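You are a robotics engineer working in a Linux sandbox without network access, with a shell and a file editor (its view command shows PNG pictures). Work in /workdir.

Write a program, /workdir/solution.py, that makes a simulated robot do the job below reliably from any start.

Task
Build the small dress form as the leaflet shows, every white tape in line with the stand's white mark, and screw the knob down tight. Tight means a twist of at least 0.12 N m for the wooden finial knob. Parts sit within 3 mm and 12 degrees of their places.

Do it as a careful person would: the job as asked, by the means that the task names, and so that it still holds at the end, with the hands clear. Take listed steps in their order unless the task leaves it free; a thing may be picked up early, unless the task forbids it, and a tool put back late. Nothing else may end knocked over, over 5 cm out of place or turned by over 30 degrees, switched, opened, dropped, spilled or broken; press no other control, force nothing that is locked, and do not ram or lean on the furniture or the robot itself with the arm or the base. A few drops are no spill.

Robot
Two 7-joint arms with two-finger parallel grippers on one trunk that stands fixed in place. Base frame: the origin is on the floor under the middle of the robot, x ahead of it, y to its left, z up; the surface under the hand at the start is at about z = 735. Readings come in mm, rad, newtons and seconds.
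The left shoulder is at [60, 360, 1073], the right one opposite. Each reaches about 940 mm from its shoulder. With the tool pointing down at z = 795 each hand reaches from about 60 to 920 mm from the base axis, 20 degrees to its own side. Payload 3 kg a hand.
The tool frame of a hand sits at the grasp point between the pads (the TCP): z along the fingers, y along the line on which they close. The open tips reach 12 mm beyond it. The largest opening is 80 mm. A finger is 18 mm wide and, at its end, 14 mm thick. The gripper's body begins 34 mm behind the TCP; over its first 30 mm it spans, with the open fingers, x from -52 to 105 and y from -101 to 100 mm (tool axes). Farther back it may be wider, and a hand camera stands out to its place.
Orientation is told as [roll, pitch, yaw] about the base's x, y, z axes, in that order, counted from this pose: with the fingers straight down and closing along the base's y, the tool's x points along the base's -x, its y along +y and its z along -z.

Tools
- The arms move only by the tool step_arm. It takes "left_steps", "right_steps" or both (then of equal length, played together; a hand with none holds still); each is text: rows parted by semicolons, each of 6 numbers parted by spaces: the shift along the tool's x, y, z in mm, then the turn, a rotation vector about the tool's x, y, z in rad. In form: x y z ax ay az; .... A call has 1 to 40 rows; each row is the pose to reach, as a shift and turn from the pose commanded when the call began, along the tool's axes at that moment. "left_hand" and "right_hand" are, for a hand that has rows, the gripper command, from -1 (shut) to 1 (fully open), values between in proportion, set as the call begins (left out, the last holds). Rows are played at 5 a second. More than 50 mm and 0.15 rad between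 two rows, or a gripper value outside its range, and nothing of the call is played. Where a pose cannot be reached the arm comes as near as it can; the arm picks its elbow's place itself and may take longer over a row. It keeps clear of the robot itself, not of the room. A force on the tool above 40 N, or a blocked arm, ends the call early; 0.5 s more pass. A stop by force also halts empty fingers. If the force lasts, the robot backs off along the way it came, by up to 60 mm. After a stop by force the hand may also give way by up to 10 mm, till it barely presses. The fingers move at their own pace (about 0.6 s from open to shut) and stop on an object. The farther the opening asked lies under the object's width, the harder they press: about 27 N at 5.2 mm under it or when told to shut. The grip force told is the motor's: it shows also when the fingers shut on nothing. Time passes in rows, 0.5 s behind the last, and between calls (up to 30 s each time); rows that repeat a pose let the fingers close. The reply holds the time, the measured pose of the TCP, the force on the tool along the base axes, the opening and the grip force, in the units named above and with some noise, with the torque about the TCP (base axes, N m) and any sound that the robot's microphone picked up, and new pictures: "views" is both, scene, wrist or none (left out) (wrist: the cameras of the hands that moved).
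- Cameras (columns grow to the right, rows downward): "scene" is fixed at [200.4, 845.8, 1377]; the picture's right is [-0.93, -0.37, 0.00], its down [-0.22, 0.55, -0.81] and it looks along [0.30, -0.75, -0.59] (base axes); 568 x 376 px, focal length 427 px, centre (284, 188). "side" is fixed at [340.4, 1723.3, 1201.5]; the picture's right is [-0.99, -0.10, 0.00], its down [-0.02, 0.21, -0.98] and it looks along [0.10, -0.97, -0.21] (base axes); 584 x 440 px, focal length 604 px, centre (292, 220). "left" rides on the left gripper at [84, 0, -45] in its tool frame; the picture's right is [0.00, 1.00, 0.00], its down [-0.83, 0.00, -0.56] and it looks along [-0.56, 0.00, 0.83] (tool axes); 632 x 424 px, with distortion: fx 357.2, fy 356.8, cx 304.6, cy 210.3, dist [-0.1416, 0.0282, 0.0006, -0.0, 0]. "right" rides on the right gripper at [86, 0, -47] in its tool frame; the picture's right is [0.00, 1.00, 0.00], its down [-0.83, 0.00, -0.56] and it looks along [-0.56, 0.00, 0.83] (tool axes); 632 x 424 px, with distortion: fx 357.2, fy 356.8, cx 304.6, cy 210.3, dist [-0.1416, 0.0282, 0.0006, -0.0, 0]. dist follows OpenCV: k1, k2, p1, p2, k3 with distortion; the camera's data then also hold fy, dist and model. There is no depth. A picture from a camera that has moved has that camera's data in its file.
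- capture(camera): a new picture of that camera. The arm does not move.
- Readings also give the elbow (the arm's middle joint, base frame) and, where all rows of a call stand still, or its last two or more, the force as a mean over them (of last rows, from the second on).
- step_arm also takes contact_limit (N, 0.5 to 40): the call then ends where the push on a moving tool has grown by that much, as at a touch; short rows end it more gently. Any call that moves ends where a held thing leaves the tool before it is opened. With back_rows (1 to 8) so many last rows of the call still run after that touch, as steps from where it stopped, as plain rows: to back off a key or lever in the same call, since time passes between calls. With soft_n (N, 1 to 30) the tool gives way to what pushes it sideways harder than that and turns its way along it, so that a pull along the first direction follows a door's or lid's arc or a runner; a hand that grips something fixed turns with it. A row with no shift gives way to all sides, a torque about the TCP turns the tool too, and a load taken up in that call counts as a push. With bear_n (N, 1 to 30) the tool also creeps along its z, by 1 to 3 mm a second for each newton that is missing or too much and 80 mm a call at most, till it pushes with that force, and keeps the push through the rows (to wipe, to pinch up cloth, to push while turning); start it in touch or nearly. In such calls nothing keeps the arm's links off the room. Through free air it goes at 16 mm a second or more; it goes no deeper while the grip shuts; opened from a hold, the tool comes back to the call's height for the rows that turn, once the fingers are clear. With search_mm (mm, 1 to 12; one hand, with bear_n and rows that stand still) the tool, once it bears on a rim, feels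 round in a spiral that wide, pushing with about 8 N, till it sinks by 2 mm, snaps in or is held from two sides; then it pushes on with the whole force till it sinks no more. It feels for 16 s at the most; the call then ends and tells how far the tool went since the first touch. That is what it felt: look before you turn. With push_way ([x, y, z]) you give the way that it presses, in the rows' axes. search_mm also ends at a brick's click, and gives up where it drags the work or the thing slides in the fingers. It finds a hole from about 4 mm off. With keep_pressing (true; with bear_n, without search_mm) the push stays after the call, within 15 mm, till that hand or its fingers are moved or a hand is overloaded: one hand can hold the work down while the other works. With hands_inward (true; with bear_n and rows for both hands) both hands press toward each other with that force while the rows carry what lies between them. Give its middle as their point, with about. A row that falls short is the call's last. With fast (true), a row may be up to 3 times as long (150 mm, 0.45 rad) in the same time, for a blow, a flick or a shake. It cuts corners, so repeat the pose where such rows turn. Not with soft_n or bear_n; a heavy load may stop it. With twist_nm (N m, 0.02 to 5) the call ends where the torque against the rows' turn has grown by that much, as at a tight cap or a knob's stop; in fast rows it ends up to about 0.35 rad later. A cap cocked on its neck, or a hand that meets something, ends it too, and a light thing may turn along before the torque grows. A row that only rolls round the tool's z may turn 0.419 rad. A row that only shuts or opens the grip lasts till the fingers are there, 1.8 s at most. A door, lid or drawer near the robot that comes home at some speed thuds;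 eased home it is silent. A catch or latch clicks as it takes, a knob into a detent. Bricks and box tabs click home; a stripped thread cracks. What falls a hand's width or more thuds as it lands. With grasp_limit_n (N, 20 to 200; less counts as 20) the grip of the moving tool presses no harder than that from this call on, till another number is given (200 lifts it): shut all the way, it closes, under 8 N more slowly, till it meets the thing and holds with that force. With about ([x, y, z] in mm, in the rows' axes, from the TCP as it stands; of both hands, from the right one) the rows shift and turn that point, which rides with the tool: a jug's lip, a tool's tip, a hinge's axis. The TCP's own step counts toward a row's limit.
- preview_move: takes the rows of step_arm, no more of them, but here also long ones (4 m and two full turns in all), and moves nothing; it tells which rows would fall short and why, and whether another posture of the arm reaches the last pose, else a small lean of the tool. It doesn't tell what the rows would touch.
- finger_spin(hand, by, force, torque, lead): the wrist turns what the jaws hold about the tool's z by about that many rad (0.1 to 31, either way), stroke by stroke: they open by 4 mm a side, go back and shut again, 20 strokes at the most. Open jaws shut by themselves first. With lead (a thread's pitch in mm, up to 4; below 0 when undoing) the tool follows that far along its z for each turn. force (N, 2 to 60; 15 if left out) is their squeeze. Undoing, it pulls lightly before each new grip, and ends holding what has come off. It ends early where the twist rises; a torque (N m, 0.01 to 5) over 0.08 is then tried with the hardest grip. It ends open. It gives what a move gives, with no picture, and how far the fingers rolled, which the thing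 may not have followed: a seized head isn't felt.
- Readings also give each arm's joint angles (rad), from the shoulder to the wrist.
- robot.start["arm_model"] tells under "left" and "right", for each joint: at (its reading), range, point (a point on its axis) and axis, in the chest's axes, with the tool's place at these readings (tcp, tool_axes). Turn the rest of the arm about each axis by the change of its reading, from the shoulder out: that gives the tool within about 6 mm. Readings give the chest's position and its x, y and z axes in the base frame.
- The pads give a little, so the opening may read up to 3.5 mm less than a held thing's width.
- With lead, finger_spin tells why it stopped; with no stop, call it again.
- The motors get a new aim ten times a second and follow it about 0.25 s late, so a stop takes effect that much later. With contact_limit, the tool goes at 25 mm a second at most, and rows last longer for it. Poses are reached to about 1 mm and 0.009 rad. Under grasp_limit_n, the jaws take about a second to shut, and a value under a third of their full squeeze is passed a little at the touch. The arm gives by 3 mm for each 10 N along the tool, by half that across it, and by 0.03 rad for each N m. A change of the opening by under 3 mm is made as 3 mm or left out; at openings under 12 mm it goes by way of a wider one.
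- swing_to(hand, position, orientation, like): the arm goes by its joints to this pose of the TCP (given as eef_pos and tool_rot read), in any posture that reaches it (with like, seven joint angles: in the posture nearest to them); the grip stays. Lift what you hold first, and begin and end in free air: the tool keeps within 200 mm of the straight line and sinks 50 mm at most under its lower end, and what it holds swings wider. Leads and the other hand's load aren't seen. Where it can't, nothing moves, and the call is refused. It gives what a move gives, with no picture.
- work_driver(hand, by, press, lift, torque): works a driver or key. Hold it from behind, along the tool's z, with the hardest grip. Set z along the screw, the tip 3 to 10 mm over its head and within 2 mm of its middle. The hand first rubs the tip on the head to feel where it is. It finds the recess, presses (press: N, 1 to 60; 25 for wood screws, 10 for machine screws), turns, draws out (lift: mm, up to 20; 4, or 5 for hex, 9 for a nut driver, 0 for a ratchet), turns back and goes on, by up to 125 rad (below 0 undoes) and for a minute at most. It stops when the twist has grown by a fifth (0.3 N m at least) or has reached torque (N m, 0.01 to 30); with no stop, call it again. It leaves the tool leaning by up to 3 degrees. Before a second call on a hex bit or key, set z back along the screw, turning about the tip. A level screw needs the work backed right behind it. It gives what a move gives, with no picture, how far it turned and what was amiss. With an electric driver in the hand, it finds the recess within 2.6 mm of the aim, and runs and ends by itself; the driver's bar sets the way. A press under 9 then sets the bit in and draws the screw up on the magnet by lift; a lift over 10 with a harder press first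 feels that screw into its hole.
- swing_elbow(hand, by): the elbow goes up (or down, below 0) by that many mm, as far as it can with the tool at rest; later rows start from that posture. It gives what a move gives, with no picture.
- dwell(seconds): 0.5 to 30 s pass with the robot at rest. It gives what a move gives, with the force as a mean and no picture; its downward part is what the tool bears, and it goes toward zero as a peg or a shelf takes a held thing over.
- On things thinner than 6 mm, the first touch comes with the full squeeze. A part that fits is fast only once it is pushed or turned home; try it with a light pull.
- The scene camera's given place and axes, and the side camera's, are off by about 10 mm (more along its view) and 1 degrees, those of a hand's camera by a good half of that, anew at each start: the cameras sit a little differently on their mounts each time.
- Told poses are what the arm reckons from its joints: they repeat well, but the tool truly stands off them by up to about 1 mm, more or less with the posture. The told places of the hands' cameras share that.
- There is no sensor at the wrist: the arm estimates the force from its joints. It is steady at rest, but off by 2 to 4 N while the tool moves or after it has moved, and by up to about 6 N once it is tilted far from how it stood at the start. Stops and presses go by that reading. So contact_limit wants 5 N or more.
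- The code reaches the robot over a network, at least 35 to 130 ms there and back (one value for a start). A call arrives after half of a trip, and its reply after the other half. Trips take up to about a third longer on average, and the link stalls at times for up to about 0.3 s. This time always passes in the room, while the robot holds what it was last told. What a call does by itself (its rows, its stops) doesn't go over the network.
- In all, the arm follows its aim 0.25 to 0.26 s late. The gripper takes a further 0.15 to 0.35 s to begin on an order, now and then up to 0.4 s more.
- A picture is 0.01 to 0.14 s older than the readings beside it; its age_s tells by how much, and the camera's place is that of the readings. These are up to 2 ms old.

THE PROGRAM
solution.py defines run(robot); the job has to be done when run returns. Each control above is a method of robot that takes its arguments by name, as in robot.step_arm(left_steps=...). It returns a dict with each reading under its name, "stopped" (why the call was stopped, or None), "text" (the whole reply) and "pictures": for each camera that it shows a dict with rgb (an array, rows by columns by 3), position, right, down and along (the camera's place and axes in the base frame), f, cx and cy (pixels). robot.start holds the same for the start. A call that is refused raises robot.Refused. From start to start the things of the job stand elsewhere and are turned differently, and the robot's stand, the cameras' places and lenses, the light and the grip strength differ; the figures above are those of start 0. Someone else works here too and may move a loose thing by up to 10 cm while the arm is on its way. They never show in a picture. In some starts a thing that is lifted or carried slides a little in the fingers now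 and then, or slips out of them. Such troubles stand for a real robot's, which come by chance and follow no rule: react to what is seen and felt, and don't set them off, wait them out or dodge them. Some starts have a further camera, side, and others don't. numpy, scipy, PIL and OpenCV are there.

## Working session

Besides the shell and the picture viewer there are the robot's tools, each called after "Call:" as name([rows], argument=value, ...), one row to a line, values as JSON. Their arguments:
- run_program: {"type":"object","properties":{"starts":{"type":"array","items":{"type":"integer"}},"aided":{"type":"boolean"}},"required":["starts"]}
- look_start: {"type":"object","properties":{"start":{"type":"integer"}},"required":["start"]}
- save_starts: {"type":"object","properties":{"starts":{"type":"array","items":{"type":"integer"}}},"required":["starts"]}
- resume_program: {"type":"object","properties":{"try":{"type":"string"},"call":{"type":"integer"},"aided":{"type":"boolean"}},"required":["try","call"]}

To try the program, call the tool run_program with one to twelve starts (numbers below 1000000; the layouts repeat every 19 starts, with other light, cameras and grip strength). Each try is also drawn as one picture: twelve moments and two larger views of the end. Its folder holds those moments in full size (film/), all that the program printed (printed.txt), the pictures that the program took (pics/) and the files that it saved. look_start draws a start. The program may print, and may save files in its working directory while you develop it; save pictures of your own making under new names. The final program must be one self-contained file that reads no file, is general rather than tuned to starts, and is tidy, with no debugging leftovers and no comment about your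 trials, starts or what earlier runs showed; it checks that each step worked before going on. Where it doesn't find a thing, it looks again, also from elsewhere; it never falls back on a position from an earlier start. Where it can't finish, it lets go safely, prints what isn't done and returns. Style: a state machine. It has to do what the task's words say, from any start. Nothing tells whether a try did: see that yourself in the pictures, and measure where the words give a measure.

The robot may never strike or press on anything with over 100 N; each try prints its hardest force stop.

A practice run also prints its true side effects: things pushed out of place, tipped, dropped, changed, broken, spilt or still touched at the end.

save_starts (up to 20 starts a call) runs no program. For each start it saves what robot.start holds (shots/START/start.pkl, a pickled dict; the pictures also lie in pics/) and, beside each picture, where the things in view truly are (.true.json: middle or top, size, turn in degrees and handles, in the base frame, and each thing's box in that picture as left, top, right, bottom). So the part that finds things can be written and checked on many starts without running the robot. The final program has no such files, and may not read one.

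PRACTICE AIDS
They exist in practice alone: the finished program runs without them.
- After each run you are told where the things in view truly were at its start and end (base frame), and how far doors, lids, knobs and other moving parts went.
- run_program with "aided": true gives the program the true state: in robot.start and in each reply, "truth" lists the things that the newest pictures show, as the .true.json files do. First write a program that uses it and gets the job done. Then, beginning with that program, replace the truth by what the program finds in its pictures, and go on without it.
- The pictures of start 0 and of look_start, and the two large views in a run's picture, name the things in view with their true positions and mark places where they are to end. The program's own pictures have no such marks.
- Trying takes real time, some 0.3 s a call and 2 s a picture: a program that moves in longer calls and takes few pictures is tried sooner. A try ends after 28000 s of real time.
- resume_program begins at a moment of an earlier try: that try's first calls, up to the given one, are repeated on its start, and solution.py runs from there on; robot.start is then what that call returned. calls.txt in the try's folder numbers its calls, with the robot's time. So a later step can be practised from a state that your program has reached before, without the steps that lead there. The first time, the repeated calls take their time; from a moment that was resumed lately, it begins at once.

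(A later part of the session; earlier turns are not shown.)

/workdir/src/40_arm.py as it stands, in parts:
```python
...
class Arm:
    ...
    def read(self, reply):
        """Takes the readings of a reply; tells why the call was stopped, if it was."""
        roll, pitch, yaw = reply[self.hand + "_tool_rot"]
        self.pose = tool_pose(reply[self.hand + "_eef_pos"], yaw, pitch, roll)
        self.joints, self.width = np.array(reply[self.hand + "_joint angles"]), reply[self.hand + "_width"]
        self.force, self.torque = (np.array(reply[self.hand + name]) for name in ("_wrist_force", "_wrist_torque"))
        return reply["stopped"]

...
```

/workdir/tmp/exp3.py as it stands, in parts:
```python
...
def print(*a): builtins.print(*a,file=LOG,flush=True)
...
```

Call:
run_program(starts=[14,15,16,17,18,23,26,28], aided=true)

```text
start 14: the program ran to its end; ended at 822 s after 428 calls; force stops 0; side effects: none; picture: runs/029_start14/film.png
truly, at the start (base frame, mm): iron dress form stand middle [572.0, -145.0, 869.0], turned 93.0 degrees; turned column middle [360.0, 32.0, 761.0], turned -106.0 degrees; purple felt slice middle [426.0, -264.0, 751.0], turned 170.0 degrees; blue felt slice middle [629.0, 393.0, 751.0], turned 33.0 degrees; teal felt slice middle [419.0, -160.0, 751.0], turned 159.0 degrees; green felt slice middle [667.0, 44.0, 751.0], turned -166.0 degrees; yellow felt slice middle [634.0, -395.0, 751.0], turned 127.0 degrees; orange felt slice middle [499.0, -23.0, 751.0], turned -116.0 degrees; red felt slice middle [545.0, 256.0, 751.0], turned 130.0 degrees; pink felt slice middle [712.0, -168.0, 751.0], turned 127.0 degrees; cream felt neck middle [546.0, 85.0, 749.0], turned 17.0 degrees; brass neck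 cap middle [440.0, 213.0, 746.0], turned 6.0 degrees; wooden finial knob middle [391.0, 209.0, 756.0], turned 140.0 degrees; dress form project board middle [525.0, -10.0, 738.0], turned -90.0 degrees; dress form leaflet middle [844.0, 113.0, 868.0], turned -88.0 degrees
truly, at the end (base frame, mm): iron dress form stand middle [572.0, -145.0, 869.0], turned 91.0 degrees; turned column middle [572.0, -146.0, 779.0], turned -175.0 degrees; purple felt slice middle [570.0, -145.0, 809.0], turned 93.0 degrees; blue felt slice middle [570.0, -146.0, 829.0], turned 92.0 degrees; teal felt slice middle [571.0, -146.0, 849.0], turned 91.0 degrees; green felt slice middle [572.0, -145.0, 869.0], turned 91.0 degrees; yellow felt slice middle [575.0, -145.0, 889.0], turned 93.0 degrees; orange felt slice middle [577.0, -145.0, 909.0], turned 91.0 degrees; red felt slice middle [577.0, -145.0, 929.0], turned 92.0 degrees; pink felt slice middle [573.0, -145.0, 950.0], turned 91.0 degrees; cream felt neck middle [572.0, -145.0, 969.0], turned 123.0 degrees; brass neck cap middle [572.0, -145.0, 982.0], turned -97.0 degrees; wooden finial knob middle [572.0, -145.0, 1003.0], turned -82.0 degrees
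green slice: it was set aside to be taken anew
pink slice: the right arm didn't get where it should: stopped (right hand): the held thing left the tool; the commanded pose is now the measured one
column: on the stand
purple slice: on the stand
blue slice: on the stand
teal slice: on the stand
green slice: on the stand
yellow slice: on the stand
orange slice: on the stand
red slice: on the stand
pink slice: on the stand
neck: on the stand
neck cap: on the stand
knob: on the stand
knob: tight
The dress form is built.

start 15: the program ran to its end; ended at 833 s after 438 calls; force stops 0; side effects: none; picture: runs/029_start15/film.png
truly, at the start (base frame, mm): iron dress form stand middle [469.0, -36.0, 869.0], turned -75.0 degrees; turned column middle [427.0, 174.0, 761.0], turned 119.0 degrees; purple felt slice middle [494.0, -236.0, 751.0], turned 66.0 degrees; blue felt slice middle [510.0, 401.0, 751.0], turned -93.0 degrees; teal felt slice middle [397.0, -272.0, 751.0], turned -84.0 degrees; green felt slice middle [644.0, -42.0, 751.0], turned 177.0 degrees; yellow felt slice middle [409.0, -449.0, 751.0], turned -22.0 degrees; orange felt slice middle [348.0, 145.0, 751.0], turned 3.0 degrees; red felt slice middle [337.0, 311.0, 751.0], turned 2.0 degrees; pink felt slice middle [593.0, -299.0, 752.0], turned 109.0 degrees; cream felt neck middle [523.0, -452.0, 749.0], turned -87.0 degrees; brass neck cap middle [508.0, 129.0, 746.0], turned 83.0 degrees; wooden finial knob middle [318.0, -92.0, 756.0], turned -1.0 degrees; dress form leaflet middle [837.0, 187.0, 868.0], turned -85.0 degrees; dress form project board middle [482.0, -22.0, 738.0], turned -89.0 degrees
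truly, at the end (base frame, mm): iron dress form stand middle [468.0, -37.0, 869.0], turned -77.0 degrees; turned column middle [468.0, -37.0, 779.0], turned 169.0 degrees; purple felt slice middle [470.0, -37.0, 809.0], turned -78.0 degrees; blue felt slice middle [469.0, -37.0, 829.0], turned -78.0 degrees; teal felt slice middle [469.0, -37.0, 849.0], turned -77.0 degrees; green felt slice middle [468.0, -37.0, 869.0], turned -77.0 degrees; yellow felt slice middle [465.0, -38.0, 889.0], turned -77.0 degrees; orange felt slice middle [463.0, -38.0, 909.0], turned -77.0 degrees; red felt slice middle [464.0, -38.0, 929.0], turned -77.0 degrees; pink felt slice middle [467.0, -37.0, 950.0], turned -78.0 degrees; cream felt neck middle [468.0, -37.0, 968.0], turned -105.0 degrees; brass neck cap middle [468.0, -37.0, 982.0], turned 64.0 degrees; wooden finial knob middle [468.0, -37.0, 1003.0], turned 123.0 degrees
column: it isn't where it was
column: on the stand
purple slice: on the stand
blue slice: on the stand
teal slice: on the stand
green slice: on the stand
yellow slice: on the stand
orange slice: on the stand
red slice: on the stand
pink slice: on the stand
neck: on the stand
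neck cap: on the stand
knob: on the stand
knob: tight
The dress form is built.

start 16: the program ran to its end; ended at 892 s after 464 calls; force stops 0; side effects: none; picture: runs/029_start16/film.png
truly, at the start (base frame, mm): iron dress form stand middle [524.0, -34.0, 869.0], turned 171.0 degrees; turned column middle [327.0, -192.0, 761.0], turned 156.0 degrees; purple felt slice middle [435.0, -245.0, 751.0], turned -119.0 degrees; blue felt slice middle [573.0, 409.0, 751.0], turned -35.0 degrees; teal felt slice middle [343.0, -71.0, 751.0], turned 124.0 degrees; green felt slice middle [529.0, 71.0, 751.0], turned -10.0 degrees; yellow felt slice middle [343.0, -454.0, 750.0], turned 43.0 degrees; orange felt slice middle [416.0, 177.0, 751.0], turned -159.0 degrees; red felt slice middle [406.0, 406.0, 751.0], turned 36.0 degrees; pink felt slice middle [633.0, -343.0, 752.0], turned -28.0 degrees; cream felt neck middle [467.0, -379.0, 749.0], turned -72.0 degrees; brass neck cap middle [504.0, 145.0, 746.0], turned 14.0 degrees; wooden finial knob middle [308.0, -332.0, 756.0], turned -155.0 degrees; dress form project board middle [475.0, -10.0, 738.0], turned -90.0 degrees
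truly, at the end (base frame, mm): iron dress form stand middle [524.0, -34.0, 869.0], turned 168.0 degrees; turned column middle [525.0, -34.0, 779.0], turned 68.0 degrees; purple felt slice middle [524.0, -35.0, 809.0], turned 168.0 degrees; blue felt slice middle [524.0, -36.0, 829.0], turned 168.0 degrees; teal felt slice middle [524.0, -35.0, 849.0], turned 170.0 degrees; green felt slice middle [524.0, -34.0, 869.0], turned 168.0 degrees; yellow felt slice middle [525.0, -30.0, 889.0], turned 168.0 degrees; orange felt slice middle [525.0, -29.0, 909.0], turned 171.0 degrees; red felt slice middle [525.0, -29.0, 929.0], turned 169.0 degrees; pink felt slice middle [525.0, -32.0, 950.0], turned 168.0 degrees; cream felt neck middle [524.0, -34.0, 969.0], turned -84.0 degrees; brass neck cap middle [524.0, -34.0, 982.0], turned -9.0 degrees; wooden finial knob middle [524.0, -34.0, 1003.0], turned -105.0 degrees
green slice: it was set aside to be taken anew
column: on the stand
purple slice: it isn't where it was
yellow slice: it was set aside to be taken anew
purple slice: on the stand
blue slice: on the stand
teal slice: on the stand
green slice: on the stand
yellow slice: on the stand
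orange slice: on the stand
red slice: on the stand
pink slice: on the stand
neck: on the stand
neck cap: on the stand
knob: on the stand
knob: tight
The dress form is built.

start 17: the program ran to its end; ended at 834 s after 434 calls; force stops 0; side effects: none; picture: runs/029_start17/film.png
truly, at the start (base frame, mm): iron dress form stand middle [401.0, 207.0, 869.0], turned -178.0 degrees; turned column middle [494.0, 334.0, 761.0], turned 80.0 degrees; purple felt slice middle [531.0, -347.0, 751.0], turned -141.0 degrees; blue felt slice middle [662.0, 352.0, 751.0], turned 168.0 degrees; teal felt slice middle [372.0, -170.0, 751.0], turned -123.0 degrees; green felt slice middle [682.0, 169.0, 751.0], turned -108.0 degrees; yellow felt slice middle [393.0, -314.0, 751.0], turned -167.0 degrees; orange felt slice middle [533.0, 77.0, 751.0], turned 14.0 degrees; red felt slice middle [409.0, 366.0, 751.0], turned 155.0 degrees; pink felt slice middle [702.0, -372.0, 752.0], turned 18.0 degrees; cream felt neck middle [416.0, -3.0, 749.0], turned -91.0 degrees; brass neck cap middle [347.0, -20.0, 746.0], turned -58.0 degrees; wooden finial knob middle [381.0, -78.0, 756.0], turned -88.0 degrees; dress form project board middle [529.0, -31.0, 738.0], turned -90.0 degrees
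truly, at the end (base frame, mm): iron dress form stand middle [400.0, 207.0, 869.0], turned 179.0 degrees; turned column middle [401.0, 207.0, 779.0], turned -19.0 degrees; purple felt slice middle [401.0, 205.0, 809.0], turned 179.0 degrees; blue felt slice middle [401.0, 205.0, 829.0], turned 178.0 degrees; teal felt slice middle [401.0, 206.0, 849.0], turned -180.0 degrees; green felt slice middle [400.0, 208.0, 869.0], turned -180.0 degrees; yellow felt slice middle [400.0, 211.0, 889.0], turned 179.0 degrees; orange felt slice middle [400.0, 212.0, 909.0], turned -180.0 degrees; red felt slice middle [400.0, 212.0, 929.0], turned -179.0 degrees; pink felt slice middle [400.0, 209.0, 950.0], turned 180.0 degrees; cream felt neck middle [400.0, 208.0, 968.0], turned 121.0 degrees; brass neck cap middle [400.0, 207.0, 982.0], turned -167.0 degrees; wooden finial knob middle [400.0, 207.0, 1003.0], turned 57.0 degrees
green slice: it was set aside to be taken anew
column: on the stand
purple slice: on the stand
blue slice: on the stand
teal slice: on the stand
green slice: on the stand
yellow slice: on the stand
orange slice: on the stand
red slice: on the stand
pink slice: on the stand
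neck: on the stand
neck cap: on the stand
knob: on the stand
knob: tight
The dress form is built.

start 18: the program ran to its end; ended at 764 s after 405 calls; force stops 0; side effects: none; picture: runs/029_start18/film.png
truly, at the start (base frame, mm): iron dress form stand middle [570.0, -60.0, 869.0], turned -90.0 degrees; turned column middle [478.0, 37.0, 761.0], turned 21.0 degrees; purple felt slice middle [436.0, -291.0, 751.0], turned -173.0 degrees; blue felt slice middle [505.0, 332.0, 751.0], turned -79.0 degrees; teal felt slice middle [452.0, -72.0, 751.0], turned 146.0 degrees; green felt slice middle [657.0, 277.0, 751.0], turned -10.0 degrees; yellow felt slice middle [476.0, -519.0, 749.0], turned 119.0 degrees; orange felt slice middle [551.0, 204.0, 751.0], turned -59.0 degrees; red felt slice middle [370.0, 261.0, 751.0], turned 51.0 degrees; pink felt slice middle [628.0, -375.0, 752.0], turned -157.0 degrees; cream felt neck middle [581.0, -506.0, 747.0], turned -23.0 degrees; brass neck cap middle [550.0, 28.0, 746.0], turned -76.0 degrees; wooden finial knob middle [369.0, -50.0, 756.0], turned 71.0 degrees; dress form project board middle [525.0, -60.0, 738.0], turned -90.0 degrees; dress form leaflet middle [864.0, 89.0, 868.0], turned -83.0 degrees
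truly, at the end (base frame, mm): iron dress form stand middle [570.0, -59.0, 869.0], turned -90.0 degrees; turned column middle [570.0, -60.0, 779.0], turned -61.0 degrees; purple felt slice middle [571.0, -59.0, 809.0], turned -87.0 degrees; blue felt slice middle [571.0, -59.0, 829.0], turned -90.0 degrees; teal felt slice middle [571.0, -59.0, 849.0], turned -90.0 degrees; green felt slice middle [569.0, -59.0, 869.0], turned -90.0 degrees; yellow felt slice middle [566.0, -59.0, 889.0], turned -91.0 degrees; orange felt slice middle [565.0, -59.0, 909.0], turned -91.0 degrees; red felt slice middle [565.0, -59.0, 929.0], turned -91.0 degrees; pink felt slice middle [568.0, -59.0, 950.0], turned -91.0 degrees; cream felt neck middle [570.0, -60.0, 969.0], turned -31.0 degrees; brass neck cap middle [570.0, -59.0, 982.0], turned -97.0 degrees; wooden finial knob middle [570.0, -59.0, 1003.0], turned -55.0 degrees
neck cap: it was set aside to be taken anew
column: on the stand
purple slice: on the stand
blue slice: on the stand
teal slice: on the stand
green slice: on the stand
yellow slice: on the stand
orange slice: on the stand
red slice: on the stand
pink slice: on the stand
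neck: on the stand
neck cap: on the stand
knob: on the stand
knob: tight
The dress form is built.

start 23: the program ran to its end; ended at 795 s after 417 calls; force stops 0; side effects: none; picture: runs/029_start23/film.png
truly, at the start (base frame, mm): iron dress form stand middle [474.0, -13.0, 869.0], turned 81.0 degrees; turned column middle [318.0, 65.0, 761.0], turned 138.0 degrees; purple felt slice middle [499.0, -156.0, 751.0], turned -95.0 degrees; blue felt slice middle [534.0, 395.0, 751.0], turned 75.0 degrees; teal felt slice middle [350.0, -153.0, 751.0], turned -6.0 degrees; green felt slice middle [602.0, 142.0, 751.0], turned 96.0 degrees; yellow felt slice middle [428.0, -467.0, 749.0], turned -59.0 degrees; orange felt slice middle [441.0, 197.0, 751.0], turned -15.0 degrees; red felt slice middle [307.0, 209.0, 751.0], turned -75.0 degrees; pink felt slice middle [627.0, -283.0, 752.0], turned 23.0 degrees; cream felt neck middle [291.0, -80.0, 748.0], turned 24.0 degrees; brass neck cap middle [449.0, 114.0, 746.0], turned 167.0 degrees; wooden finial knob middle [427.0, -142.0, 756.0], turned 136.0 degrees; dress form project board middle [475.0, -10.0, 738.0], turned -90.0 degrees; dress form leaflet middle [830.0, 95.0, 868.0], turned -83.0 degrees
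truly, at the end (base frame, mm): iron dress form stand middle [474.0, -12.0, 869.0], turned 79.0 degrees; turned column middle [475.0, -12.0, 779.0], turned -129.0 degrees; purple felt slice middle [473.0, -11.0, 809.0], turned 79.0 degrees; blue felt slice middle [472.0, -12.0, 829.0], turned 79.0 degrees; teal felt slice middle [473.0, -12.0, 849.0], turned 80.0 degrees; green felt slice middle [474.0, -12.0, 869.0], turned 80.0 degrees; yellow felt slice middle [477.0, -13.0, 889.0], turned 81.0 degrees; orange felt slice middle [479.0, -13.0, 909.0], turned 81.0 degrees; red felt slice middle [479.0, -13.0, 929.0], turned 79.0 degrees; pink felt slice middle [476.0, -12.0, 950.0], turned 80.0 degrees; cream felt neck middle [474.0, -12.0, 968.0], turned 98.0 degrees; brass neck cap middle [474.0, -12.0, 982.0], turned 126.0 degrees; wooden finial knob middle [474.0, -12.0, 1003.0], turned -123.0 degrees
column: on the stand
purple slice: on the stand
blue slice: on the stand
teal slice: on the stand
green slice: on the stand
yellow slice: on the stand
orange slice: it isn't where it was
orange slice: on the stand
red slice: on the stand
pink slice: on the stand
neck: on the stand
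neck cap: on the stand
knob: on the stand
knob: tight
The dress form is built.

start 26: the program ran to its end; ended at 781 s after 414 calls; force stops 0; side effects: none; picture: runs/029_start26/film.png
truly, at the start (base frame, mm): iron dress form stand middle [613.0, -28.0, 869.0], turned -179.0 degrees; turned column middle [423.0, -112.0, 761.0], turned 146.0 degrees; purple felt slice middle [621.0, -318.0, 751.0], turned 101.0 degrees; blue felt slice middle [594.0, 223.0, 751.0], turned -43.0 degrees; teal felt slice middle [463.0, -329.0, 751.0], turned -120.0 degrees; green felt slice middle [643.0, 80.0, 751.0], turned 76.0 degrees; yellow felt slice middle [491.0, -199.0, 751.0], turned 12.0 degrees; orange felt slice middle [461.0, 268.0, 751.0], turned 46.0 degrees; red felt slice middle [424.0, 16.0, 751.0], turned 46.0 degrees; pink felt slice middle [707.0, -220.0, 752.0], turned -164.0 degrees; cream felt neck middle [557.0, -469.0, 749.0], turned 111.0 degrees; brass neck cap middle [404.0, 138.0, 746.0], turned 106.0 degrees; wooden finial knob middle [501.0, -75.0, 756.0], turned 39.0 degrees; dress form project board middle [582.0, -101.0, 738.0], turned -90.0 degrees
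truly, at the end (base frame, mm): iron dress form stand middle [612.0, -29.0, 869.0], turned 178.0 degrees; turned column middle [611.0, -29.0, 779.0], turned 179.0 degrees; purple felt slice middle [612.0, -30.0, 809.0], turned 179.0 degrees; blue felt slice middle [611.0, -30.0, 829.0], turned 178.0 degrees; teal felt slice middle [611.0, -30.0, 849.0], turned 178.0 degrees; green felt slice middle [612.0, -29.0, 869.0], turned 178.0 degrees; yellow felt slice middle [612.0, -25.0, 889.0], turned 179.0 degrees; orange felt slice middle [612.0, -24.0, 909.0], turned 178.0 degrees; red felt slice middle [612.0, -23.0, 929.0], turned 179.0 degrees; pink felt slice middle [612.0, -27.0, 950.0], turned 179.0 degrees; cream felt neck middle [612.0, -28.0, 969.0], turned -121.0 degrees; brass neck cap middle [612.0, -29.0, 982.0], turned -28.0 degrees; wooden finial knob middle [612.0, -29.0, 1003.0], turned 110.0 degrees
column: on the stand
purple slice: on the stand
blue slice: on the stand
teal slice: on the stand
green slice: on the stand
yellow slice: on the stand
orange slice: on the stand
red slice: on the stand
pink slice: on the stand
neck: the right arm didn't get where it should: stopped (right hand): the held thing left the tool; the commanded pose is now the measured one
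neck: on the stand
neck cap: on the stand
knob: on the stand
knob: tight
The dress form is built.

start 28: the program ran to its end; ended at 463 s after 238 calls; force stops 0; side effects: df pink is still touched; picture: runs/029_start28/film.png
truly, at the start (base frame, mm): iron dress form stand middle [470.0, 40.0, 869.0], turned -90.0 degrees; turned column middle [304.0, -15.0, 761.0], turned -158.0 degrees; purple felt slice middle [475.0, -188.0, 751.0], turned 64.0 degrees; blue felt slice middle [472.0, 401.0, 751.0], turned -74.0 degrees; teal felt slice middle [337.0, -323.0, 751.0], turned -33.0 degrees; green felt slice middle [543.0, 172.0, 751.0], turned -125.0 degrees; yellow felt slice middle [283.0, -224.0, 751.0], turned -134.0 degrees; orange felt slice middle [306.0, 258.0, 751.0], turned 84.0 degrees; red felt slice middle [303.0, 406.0, 751.0], turned -21.0 degrees; pink felt slice middle [595.0, -173.0, 752.0], turned -33.0 degrees; cream felt neck middle [299.0, 56.0, 749.0], turned -134.0 degrees; brass neck cap middle [388.0, 204.0, 746.0], turned 77.0 degrees; wooden finial knob middle [283.0, 109.0, 756.0], turned 127.0 degrees; dress form leaflet middle [723.0, 137.0, 868.0], turned -90.0 degrees; dress form project board middle [425.0, 40.0, 738.0], turned -90.0 degrees
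truly, at the end (base frame, mm): iron dress form stand middle [470.0, 40.0, 869.0], turned -90.0 degrees; turned column middle [304.0, -15.0, 761.0], turned -158.0 degrees; purple felt slice middle [475.0, -188.0, 751.0], turned 64.0 degrees; blue felt slice middle [472.0, 401.0, 751.0], turned -74.0 degrees; teal felt slice middle [367.0, -121.0, 751.0], turned 101.0 degrees; green felt slice middle [481.0, 263.0, 751.0], turned 158.0 degrees; yellow felt slice middle [283.0, -224.0, 751.0], turned -134.0 degrees; orange felt slice middle [306.0, 258.0, 751.0], turned 84.0 degrees; red felt slice middle [371.0, -327.0, 751.0], turned -7.0 degrees; pink felt slice middle [449.0, -411.0, 1270.0], turned -104.0 degrees; cream felt neck middle [299.0, 56.0, 749.0], turned -134.0 degrees; brass neck cap middle [388.0, 204.0, 746.0], turned 77.0 degrees; wooden finial knob middle [283.0, 109.0, 756.0], turned 127.0 degrees
teal slice: it was set aside to be taken anew
green slice: it was set aside to be taken anew
red slice: it was set aside to be taken anew
pink slice: there is no room to set it down
pink slice: there is no room to set it down
pink slice: there is no room to set it down
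pink slice: there is no room to set it down
pink slice: there is no room to set it down
pink slice: there is no room to set it down
pink slice: there is no room to set it down
Couldn't take the hands away: there is no room to set it down.
Not done, as there is no room to set it down. Not in place: column, purple slice, blue slice, teal slice, green slice, yellow slice, orange slice, red slice, pink slice, neck, neck cap, knob
```

```bash
cd /workdir && grep -v swing runs/029_start28/log.txt | cut -c1-200 | sed -n 1,75p; grep -n "plan \|aside" runs/025_start9/log.txt | cut -c1-160
```

```text
  0    0    0 LOOK_ROUND
 22   35   41 CALIBRATE
 37   58   87 left [-6.1 0.9 6.0 8.4 61.9 -17.7]
 50   86  134 right [-0.2 7.2 1.2 18.5 14.8 -10.2]
 50   86  139 TAKE_STOCK
 50   86  155 stand stand [471.0 40.0 750.1] yaw -90 tilt 0 s0.83 ERR [1.0 0.0] 0.0 T0
 50   86  156 seat column [-0.0 -0.1 -1.7 0.1 -0.0 -0.1] merit 0.00 k050_column.jpg
 50   86  216   pink slice [596.3 -173.7 752.0] yaw -33 tilt 0 s0.99 ERR [1.3 -0.7 0.0] 0.2 T0
 50   86  216   knob [283.7 109.0 756.5] yaw 11 tilt 0 s0.99 ERR [0.7 -0.0 0.5]  T0
 50   86  216   blue slice [472.7 401.1 751.0] yaw -74 tilt 0 s0.98 ERR [0.7 0.1 -0.0] 0.1 T0
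 50   86  216   green slice [543.1 172.6 751.0] yaw -125 tilt 0 s0.92 ERR [0.1 0.6 -0.0] 0.4 T0
 50   86  216   neck cap [388.0 204.4 746.6] yaw -5 tilt 0 s0.94 ERR [0.0 0.4 0.6]  T0
 50   86  216   purple slice [476.1 -188.7 751.0] yaw 64 tilt 0 s0.91 ERR [1.1 -0.7 0.0] 0.3 T0
 50   86  216   column [305.8 -15.0 761.0] yaw 11 tilt 0 s0.95 ERR [1.8 0.0 -0.0]  T0
 50   86  216   red slice [303.6 406.4 751.0] yaw -20 tilt 0 s0.96 ERR [0.6 0.4 -0.0] 0.5 T0
 50   86  216   teal slice [338.5 -323.4 751.0] yaw -33 tilt 0 s0.96 ERR [1.5 -0.4 0.0] 0.4 T0
 50   86  216   neck [299.4 55.7 749.0] yaw 8 tilt 0 s0.94 ERR [0.4 -0.3 0.0]  T0
 50   86  216   orange slice [306.4 257.2 750.9] yaw 84 tilt 0 s0.94 ERR [0.4 -0.8 -0.1] 0.4 T0
 50   86  216   yellow slice [284.3 -224.8 751.0] yaw -134 tilt 0 s0.93 ERR [1.3 -0.8 -0.0] 0.4 T0
 50   86  218 PLAN_NEXT
 50   86  223 plan left teal slice False 60.80 [338.5 -323.4 754.5 -0.0 14.0 147.4]
 50   86  223 APPROACH
 53  121  250 seen teal slice [336.8 -322.6 751.0] yaw -33 tilt 0 s0.91 ERR [-0.2 0.4 0.0] -0.2 T0 merit 0.91 k053_tealslice.jpg
 55  124  252 GRASP
 56  124  253 between 0.74 [-0.1 -0.1 -0.6 0.6 0.2 0.6] k056_tealslice.jpg
 57  127  255 width 36.10 [-0.8 -0.1 2.6]
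 58  129  257 SET_ASIDE
 59  129  258 held teal slice [335.8 -321.1 1085.4] yaw -32 tilt 2 s0.77 ERR [-0.2 0.9 0.4] -0.4 T1 slid [0.3 -0.3 -0.6 1.0 0.6 -0.9] 36.10 k059_tealslice.jpg
 62  138  266    ! step_arm stopped in row 12 (left hand): the force on the tool changed by as much as was asked; the commanded pose now lies on the row's line, as far along as the tool got []
 65  141  269 seen teal slice [367.3 -121.9 751.0] yaw 100 tilt 0 s0.90 ERR [0.3 -0.9 0.0] -1.0 T0 merit 0.90 k065_tealslice.jpg
 67  146  274 PLAN_NEXT
 67  146  274 plan left green slice False 72.30 [543.1 172.6 754.5 -0.0 -0.0 -4.6]
 67  146  274 APPROACH
 70  152  279 seen green slice [543.6 172.8 751.0] yaw -124 tilt 0 s0.83 ERR [0.6 0.8 -0.0] 0.6 T0 merit 0.83 k070_greenslice.jpg
 72  156  280 GRASP
 73  156  281 between 0.73 [-1.1 -1.1 -0.0 -0.3 -0.0 -0.5] k073_greenslice.jpg
 74  159  284 width 46.50 [-1.2 0.2 2.5]
 75  161  286 SET_ASIDE
 76  161  287 held green slice [544.3 171.7 1086.5] yaw -125 tilt 1 s0.87 ERR [2.3 -0.3 0.5] 1.5 T0 slid [-0.0 0.8 0.1 -0.3 -0.4 0.4] 46.50 k076_greenslice.jpg
 79  169  296    ! step_arm stopped in row 12 (left hand): the force on the tool changed by as much as was asked; the commanded pose now lies on the row's line, as far along as the tool got []
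 82  172  299 seen green slice [481.4 262.2 751.0] yaw 160 tilt 0 s0.81 ERR [0.4 -0.8 -0.0] 1.7 T0 merit 0.81 k082_greenslice.jpg
 84  176  302 PLAN_NEXT
 84  176  304 plan left red slice False 77.60 [303.6 406.4 754.5 0.0 28.0 9.5]
 84  176  304 APPROACH
 87  184  309 seen red slice [303.8 406.6 751.0] yaw -21 tilt 0 s0.95 ERR [0.8 0.6 0.0] 0.5 T0 merit 0.95 k087_redslice.jpg
 89  187  310 GRASP
 90  187  311 between 0.89 [-0.0 0.2 -0.4 0.3 0.0 0.1] k090_redslice.jpg
 91  190  313 width 50.90 [-0.5 1.2 2.8]
 92  192  316 SET_ASIDE
 93  192  317 held red slice [304.4 407.5 1082.5] yaw -21 tilt 6 s0.62 ERR [0.4 1.5 -1.5] -0.9 T2 slid [0.0 -0.6 1.7 -0.9 6.1 0.1] 50.90 k093_redslice.jpg
 99  205  330 seen red slice [372.0 -326.9 751.1] yaw -7 tilt 0 s0.94 ERR [1.0 0.1 0.1] -0.5 T0 merit 0.94 k099_redslice.jpg
101  212  334 PLAN_NEXT
101  212  335 plan right pink slice False 75.58 [596.3 -173.7 754.5 -0.0 40.0 177.2]
101  212  335 APPROACH
104  217  338 seen pink slice [595.7 -173.0 752.1] yaw -33 tilt 0 s0.93 ERR [0.7 0.0 0.1] -0.3 T0 merit 0.93 k104_pinkslice.jpg
106  221  340 GRASP
107  221  340 between 0.92 [0.9 0.2 -0.3 0.0 0.2 -0.4] k107_pinkslice.jpg
108  224  344 width 35.50 [-1.6 1.1 2.7]
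109  226  346 SET_ASIDE
110  226  347 held pink slice [606.0 -171.9 1101.0] yaw -32 tilt 5 s0.48 ERR [4.0 0.1 17.0] -13.3 T2 slid [16.2 -0.1 -6.2 0.6 -5.6 -0.1] 35.50 k110_pinkslice.jpg
110  226  348 RECOVER
112  230  351 LOOK_ROUND
131  262  387 TAKE_STOCK
131  262  388 stand stand [471.0 39.9 750.0] yaw -90 tilt 0 s0.86 ERR [1.0 -0.1] 0.1 T0
131  262  394   knob [283.8 109.0 756.5] yaw -8 tilt 0 s1.00 ERR [0.8 0.0 0.5]  T0
131  262  394   blue slice [472.8 400.6 751.1] yaw -74 tilt 0 s0.97 ERR [0.8 -0.4 0.1] 0.1 T0
131  262  394   green slice [481.6 262.8 751.0] yaw 158 tilt 0 s0.93 ERR [0.6 -0.2 0.0] -0.1 T0
131  262  394   neck cap [388.4 203.8 746.5] yaw 6 tilt 0 s0.96 ERR [0.4 -0.2 0.5]  T0
131  262  394   purple slice [476.3 -188.4 751.0] yaw 64 tilt 0 s0.90 ERR [1.3 -0.4 0.0] 0.4 T0
131  262  394   neck [299.7 55.8 749.0] yaw 5 tilt 0 s0.94 ERR [0.7 -0.2 -0.0]  T0
131  262  394   column [305.5 -15.2 761.0] yaw -4 tilt 0 s0.93 ERR [1.5 -0.2 0.0]  T0
131  262  394   orange slice [306.6 257.4 751.0] yaw 84 tilt 0 s0.95 ERR [0.6 -0.6 -0.0] 0.2 T0
131  262  394   teal slice [369.1 -121.5 751.0] yaw 101 tilt 0 s0.91 ERR [2.1 -0.5 0.0] 0.3 T0
131  262  394   yellow slice [284.3 -224.9 751.0] yaw -133 tilt 0 s0.91 ERR [1.3 -0.9 0.0] 0.7 T0
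131  262  394   red slice [373.1 -327.3 751.0] yaw -7 tilt 0 s0.97 ERR [2.1 -0.3 -0.0] -0.0 T0
43: 50  123  229 plan left teal slice False 60.80 [336.1 -322.1 754.5 0.0 14.0 148.0]
57: 67  156  253 plan left green slice False 72.30 [542.5 172.1 754.5 -0.0 -0.0 -4.7]
71: 84  187  281 plan left red slice False 77.60 [303.3 406.7 754.5 -0.0 28.0 9.4]
85:101  220  305 plan right pink slice False 75.58 [594.8 -174.2 754.5 -0.0 40.0 177.2]
99:118  253  334 plan left column True 46.00 [303.5 -15.0 772.0 0.0 -0.0 -126.0]
119:136  283  362 plan left purple slice True 67.20 [476.5 -182.2 754.5 -0.0 14.0 64.5]
139:154  317  389 plan left blue slice True 66.20 [474.1 394.8 754.6 0.0 0.0 -73.6]
159:172  344  411 plan left teal slice True 60.80 [361.9 -116.5 754.6 0.0 -0.0 100.5]
179:190  374  435 plan left green slice True 53.80 [473.8 226.1 754.5 -0.0 -0.0 160.2]
199:208  404  458 plan left yellow slice True 60.30 [277.5 -229.0 754.5 0.0 -0.0 -134.5]
219:226  433  481 plan right orange slice True 65.10 [305.1 251.5 754.5 -0.0 -0.0 -95.7]
238:244  463  506 plan left red slice True 65.10 [329.9 411.5 754.6 -0.0 14.0 -6.3]
257:262  491  532 plan right pink slice True 58.20 [558.8 -318.1 754.5 -0.0 0.0 -35.2]
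276:280  520  556 plan right neck True 38.00 [298.5 56.1 754.5 0.0 0.0 82.0]
298:300  550  586 plan left neck cap True 44.00 [387.3 204.5 754.6 -0.0 -0.0 -163.4]
317:318  578  610 plan right knob True 38.80 [282.4 109.1 760.0 0.0 -0.0 -21.4]
```

View /workdir/runs/029_start28/film.png

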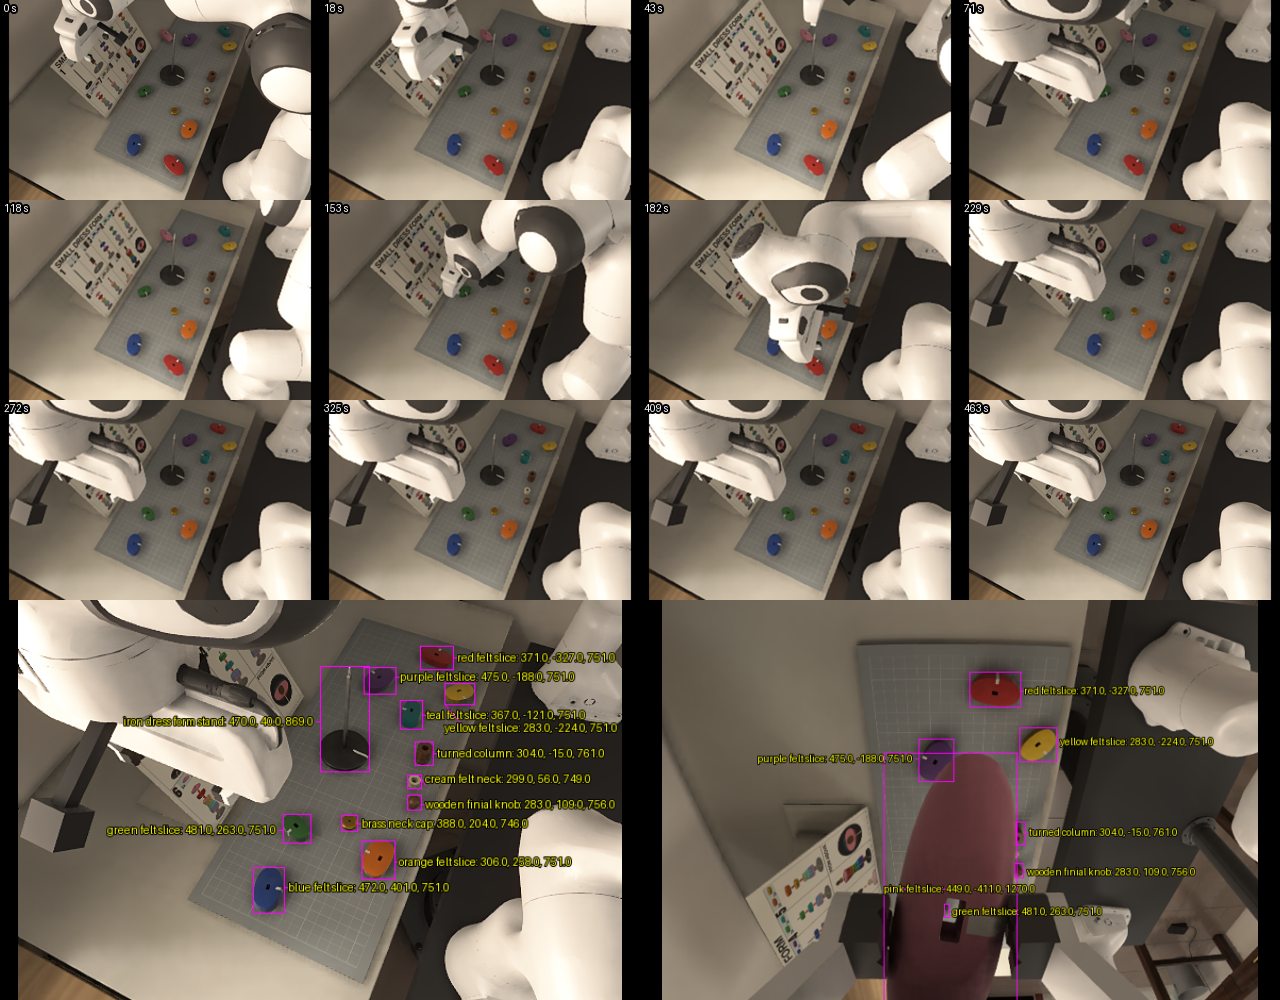

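```bash
cd /workdir && cat > tmp/margins.py <<'EOF'
import sys,re,glob,numpy as np
for d in sorted(sum((glob.glob('/workdir/runs/'+a) for a in sys.argv[1:]),[])):
    L=open(d+'/log.txt').read().splitlines(); lo={}
    def low(k,v,tag=''):
        if k not in lo or v<lo[k][0]: lo[k]=(v,tag)
    extra=[]
    for l in L:
        w=l.split()
        if len(w)<5: continue
        k=w[3]; s=re.search(r' s(\d\.\d\d)',l); m=re.search(r'merit (\d\.\d\d)',l)
        if k=='seen': low('seen',float(m[1]),w[4])
        if k=='between': low('betw',float(w[4]),w[-1][5:8])
        if k=='held': low('held',float(s[1]),w[4])
        if k=='still': low('still',float(s[1]),w[4])
        if k=='stand' and 'mark' in l: low('stand',float(s[1]),w[0])
        if k=='seat' and float(m[1])>0.15: low('seat',float(m[1]),w[4])
        if k=='knob' and m: low('knob',float(m[1]),w[0])
        if k=='thread' and w[4]=='True': extra.append('touch@'+w[0])
        if k=='!' and 'as much as was asked' not in l and 'torque' not in l: extra.append(w[0]+':'+' '.join(w[4:])[:110])
        if k=='hold': extra.append(' '.join(w[3:]))
        if k=='waist': extra.append(' '.join(w[3:8]))
    print(d.split('/')[-1],' '.join('%s %.2f(%s)'%(k,*v) for k,v in lo.items())); print('    ',' | '.join(extra))
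EOF
python tmp/margins.py '029*'
```

```text
029_start14 seen 0.80(teal) betw 0.50(nec) held 0.32(pink) stand 0.65(428) still 0.57(orange) seat 0.70(neck) knob 0.85(328)
     76:swing_to stopped (right hand): the held thing left the tool; the commanded pose is now the measured one ['hear | 114:step_arm None ['heard: thud'] | 132:step_arm None ['heard: thud'] | 150:step_arm None ['heard: thud'] | 168:step_arm None ['heard: thud'] | 186:step_arm None ['heard: thud'] | hold left [1.0 0.1 -0.0] [-0.0 -1.0 -0.0] | waist 51.60 [3.9 0.0 -2.3]
029_start15 seen 0.04(column) betw 0.71(col) held 0.73(red) stand 0.71(88) still 0.59(purple) seat 0.65(blue) knob 0.48(306)
     92:step_arm None ['heard: thud'] | 110:step_arm None ['heard: thud'] | 128:step_arm None ['heard: thud'] | 146:step_arm None ['heard: thud'] | 164:step_arm None ['heard: thud'] | hold left [1.0 0.3 -0.0] [0.0 1.0 -0.0] | waist 52.40 [-4.4 -0.6 2.7]
029_start16 seen 0.05(purple) betw 0.62(kno) held 0.58(red) stand 0.64(324) still 0.72(neck) seat 0.63(teal) knob 0.64(344)
     83:step_arm None ['heard: thud'] | 143:step_arm None ['heard: thud'] | 161:step_arm None ['heard: thud'] | 179:step_arm None ['heard: thud'] | 199:step_arm None ['heard: thud'] | 217:step_arm None ['heard: thud'] | hold right [0.2 1.0 -0.0] [-0.0 -1.0 -0.0] | waist 52.10 [1.4 -1.4 4.6]
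029_start17 seen 0.77(green) betw 0.68(pur) held 0.71(green) stand 0.73(434) still 0.59(neck) seat 0.67(neck) knob 0.56(298)
     82:step_arm None ['heard: thud'] | 100:step_arm None ['heard: thud'] | 118:step_arm None ['heard: thud'] | 136:step_arm None ['heard: thud'] | 172:step_arm None ['heard: thud'] | touch@280 | hold right [-0.0 1.0 -0.0] [-0.0 -1.0 -0.0] | waist 52.60 [0.5 1.4 1.4]
029_start18 seen 0.72(neck) betw 0.63(pur) held 0.67(purple) stand 0.73(405) still 0.72(neck) seat 0.65(teal) knob 0.78(297)
     83:step_arm None ['heard: thud'] | 101:step_arm None ['heard: thud'] | 119:step_arm None ['heard: thud'] | 137:step_arm None ['heard: thud'] | 155:step_arm None ['heard: thud'] | 173:step_arm None ['heard: thud'] | hold left [1.0 0.0 -0.0] [0.0 1.0 -0.0] | waist 50.60 [-4.7 1.0 2.6]
029_start23 seen 0.04(orange) betw 0.71(blu) held 0.71(neck) stand 0.62(231) still 0.56(green) seat 0.62(neck) knob 0.82(346)
     65:step_arm None ['heard: thud'] | 83:step_arm None ['heard: thud'] | 101:step_arm None ['heard: thud'] | 119:step_arm None ['heard: thud'] | hold left [1.0 -0.2 -0.0] [-0.0 -1.0 -0.0] | waist 50.20 [-0.6 -2.2 1.6]
029_start26 seen 0.81(teal) betw 0.73(pur) held 0.54(column) stand 0.73(414) still 0.36(column) seat 0.64(neck) knob 0.83(310)
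     64:step_arm None ['heard: thud'] | 82:step_arm None ['heard: thud'] | 100:step_arm None ['heard: thud'] | 118:step_arm None ['heard: thud'] | 136:step_arm None ['heard: thud'] | 154:step_arm None ['heard: thud'] | 220:swing_to stopped (right hand): the held thing left the tool; the commanded pose is now the measured one ['hear | touch@292 | hold right [-0.0 1.0 -0.0] [-0.0 -1.0 -0.0] | waist 50.30 [3.8 -0.2 1.5]
029_start28 seen 0.81(green) betw 0.73(gre) held 0.43(pink)
     
```

```bash
cd /workdir && grep -h " knob knob\|seat knob" runs/029_start15/log.txt runs/029_start17/log.txt runs/029_start16/log.txt | cut -c1-170; grep -h -B3 -A6 "thread True" runs/029_start17/log.txt runs/029_start26/log.txt | cut -c1-190; python - <<'EOF'
import cv2,glob,numpy as np
fs=['runs/029_start15/k306_knob.jpg','runs/029_start17/k298_knob.jpg']
ims=[cv2.imread(f) for f in fs]
cv2.imwrite('tmp/v.png',np.hstack([im[100:600,380:900] for im in ims]))
EOF
```

```text
293  523  629 seat knob [-0.0 -0.1 0.9 -0.3 -0.1 -1.4] merit 0.98 k293_knob.jpg
306  547  680 knob knob [468.5 -35.5 1007.8] yaw -75 tilt 0 s0.48 ERR [-0.5 0.5 -0.2]  T0 merit 0.48 gap 5.16 k306_knob.jpg
351  646 1051 knob knob [468.7 -35.4 1004.5] yaw -75 tilt 0 s0.49 ERR [-0.3 0.6 -0.5]  T0 merit 0.49 gap 1.92 k351_knob.jpg
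438  833 1841 seat knob [-0.0 -0.5 -2.4 -0.0 -0.0 -0.4] merit 0.99 k438_knob.jpg
285  511  621 seat knob [-0.1 -0.1 3.0 0.1 -0.1 -0.4] merit 0.98 k285_knob.jpg
298  536  667 knob knob [401.1 207.0 1008.8] yaw -178 tilt 0 s0.56 ERR [0.1 0.0 0.8]  T0 merit 0.56 gap 6.22 k298_knob.jpg
359  672 1191 knob knob [400.8 207.5 1004.5] yaw -178 tilt 0 s0.61 ERR [-0.2 -0.5 1.5]  T0 merit 0.61 gap 1.93 k359_knob.jpg
434  834 1845 seat knob [-0.1 0.5 -1.5 -0.0 0.2 -0.4] merit 0.97 k434_knob.jpg
331  598  652 seat knob [0.6 -0.0 2.2 -0.1 0.2 0.2] merit 0.97 k331_knob.jpg
344  624  695 knob knob [524.9 -33.2 1009.2] yaw 171 tilt 0 s0.64 ERR [0.9 0.8 1.2]  T0 merit 0.64 gap 6.64 k344_knob.jpg
409  771 1198 knob knob [525.0 -33.3 1004.0] yaw 171 tilt 0 s0.68 ERR [1.0 0.7 1.0]  T0 merit 0.68 gap 1.42 k409_knob.jpg
464  892 1673 seat knob [-0.1 0.1 -2.0 0.1 -0.2 -0.3] merit 0.96 k464_knob.jpg
278  501  607 miss [0.6 -0.0 -14.0 0.2 1.0 0.0]
278  501  607 THREAD
280  505  614    ! step_arm stopped in row 6 (right hand): the force on the tool changed by as much as was asked; the commanded pose now lies on the row's line, as far along as the tool got 
280  505  614 thread True [-0.4 -0.5 2.7 -0.1 -0.2 0.1] [-0.9 -2.9 -1.8]
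281  505  615 still knob [399.5 206.9 1009.2] yaw -40 tilt 1 s0.78 ERR [-1.5 -0.1 1.2]  T0 [-0.5 -0.2 -0.0 0.4 -0.1 -0.0] depth 3.28 k281_knob.jpg
283  508  618 INSPECT
285  511  621 swing 0.02 [0.1 -0.5 0.4 0.2 0.2 -0.3]
285  511  621 seat knob [-0.1 -0.1 3.0 0.1 -0.1 -0.4] merit 0.98 k285_knob.jpg
285  511  621 STEADY_FORM
285  511  621 hold right [-0.0 1.0 -0.0] [-0.0 -1.0 -0.0]
--
290  522  586 miss [0.6 -1.9 -18.4 0.4 0.5 0.1]
290  522  586 THREAD
292  525  591    ! step_arm stopped in row 6 (right hand): the force on the tool changed by as much as was asked; the commanded pose now lies on the row's line, as far along as the tool got 
292  525  591 thread True [-0.1 0.6 1.8 -0.1 -0.1 0.4] [0.2 1.3 1.6]
293  525  592 still knob [611.7 -27.8 1008.5] yaw 51 tilt 0 s0.79 ERR [-1.3 0.2 0.5]  T0 [-0.2 -0.2 -0.2 0.1 -0.1 -0.0] depth 4.03 k293_knob.jpg
295  528  595 INSPECT
297  531  598 swing 0.03 [1.3 0.4 0.1 -0.2 0.0 -0.1]
297  531  598 seat knob [0.1 -0.0 3.7 0.1 0.0 -0.4] merit 1.00 k297_knob.jpg
297  531  598 STEADY_FORM
297  531  598 hold right [-0.0 1.0 -0.0] [-0.0 -1.0 -0.0]
```

View /workdir/tmp/v.png

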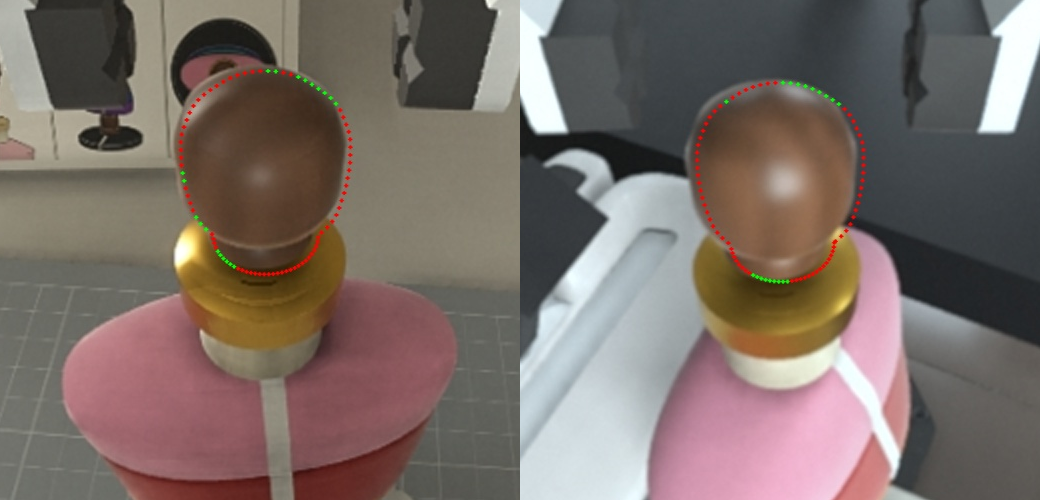

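```bash
cd /workdir && grep -h "held pink\|still pink\|plan .*pink" runs/029_start14/log.txt | cut -c1-200; grep -h "held column\|still column\|thread" runs/029_start26/log.txt | head -3 | cut -c1-200; python - <<'EOF'
import cv2,glob,numpy as np,re
fs=[]
for run,pat in (('029_start14','held pink'),('029_start26','held column'),('029_start26','still column')):
    L=[l for l in open(f'runs/{run}/log.txt') if pat in l]; L.sort(key=lambda l:float(re.search(r' s(\d\.\d\d)',l)[1])); fs.append(f'runs/{run}/'+L[0].split()[-1])
fs.append('runs/029_start28/k110_pinkslice.jpg')
ims=[cv2.resize(cv2.imread(f),None,fx=.55,fy=.55,interpolation=cv2.INTER_AREA) for f in fs]
cv2.imwrite('tmp/v.png',np.vstack([np.hstack(ims[:2]),np.hstack(ims[2:])]))
EOF
```

```text
 66  150  227 plan right pink slice False 75.58 [712.1 -168.4 754.1 -11.6 28.3 -88.2]
 75  168  243 held pink slice [711.9 -173.5 1084.2] yaw 126 tilt 10 s0.32 ERR [-1.1 1.5 2.2] 16.6 T7 slid [-2.0 0.4 -4.1 -0.3 1.3 1.4] 35.20 k075_pinkslice.jpg
243  460  508 plan right pink slice True 58.20 [507.2 -380.8 754.5 -0.0 0.0 -99.2]
254  484  527 held pink slice [572.6 -146.1 1024.9] yaw 93 tilt 1 s0.93 ERR [-0.4 -1.1 -0.1] 0.3 T0 slid [1.3 -0.2 0.8 0.1 -0.1 -0.4] 32.80 k254_pinkslice.jpg
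257  487  533 still pink slice [573.5 -145.6 988.3] yaw 93 tilt 0 s0.88 ERR [0.5 -0.6 0.3] 0.5 T0 [-0.1 0.1 -0.2 -0.7 -0.2 -0.2] depth 19.69 k257_pinkslice.jpg
 60  133  233 held column [611.2 -28.7 1034.5] yaw 20 tilt 1 s0.54 ERR [-0.8 0.3 0.5]  T0 slid [0.0 0.9 0.1 1.1 -0.1 -0.0] 33.50 k060_column.jpg
 62  137  236 thread False [0.1 -0.2 0.8 -0.0 0.0 -0.0] [-1.0 0.8 0.0]
 63  137  237 still column [612.2 -28.0 998.0] yaw 20 tilt 1 s0.36 ERR [0.2 0.0 0.0]  T2 [-0.2 -0.5 -0.2 0.8 0.3 -0.0] depth 18.95 k063_column.jpg
```

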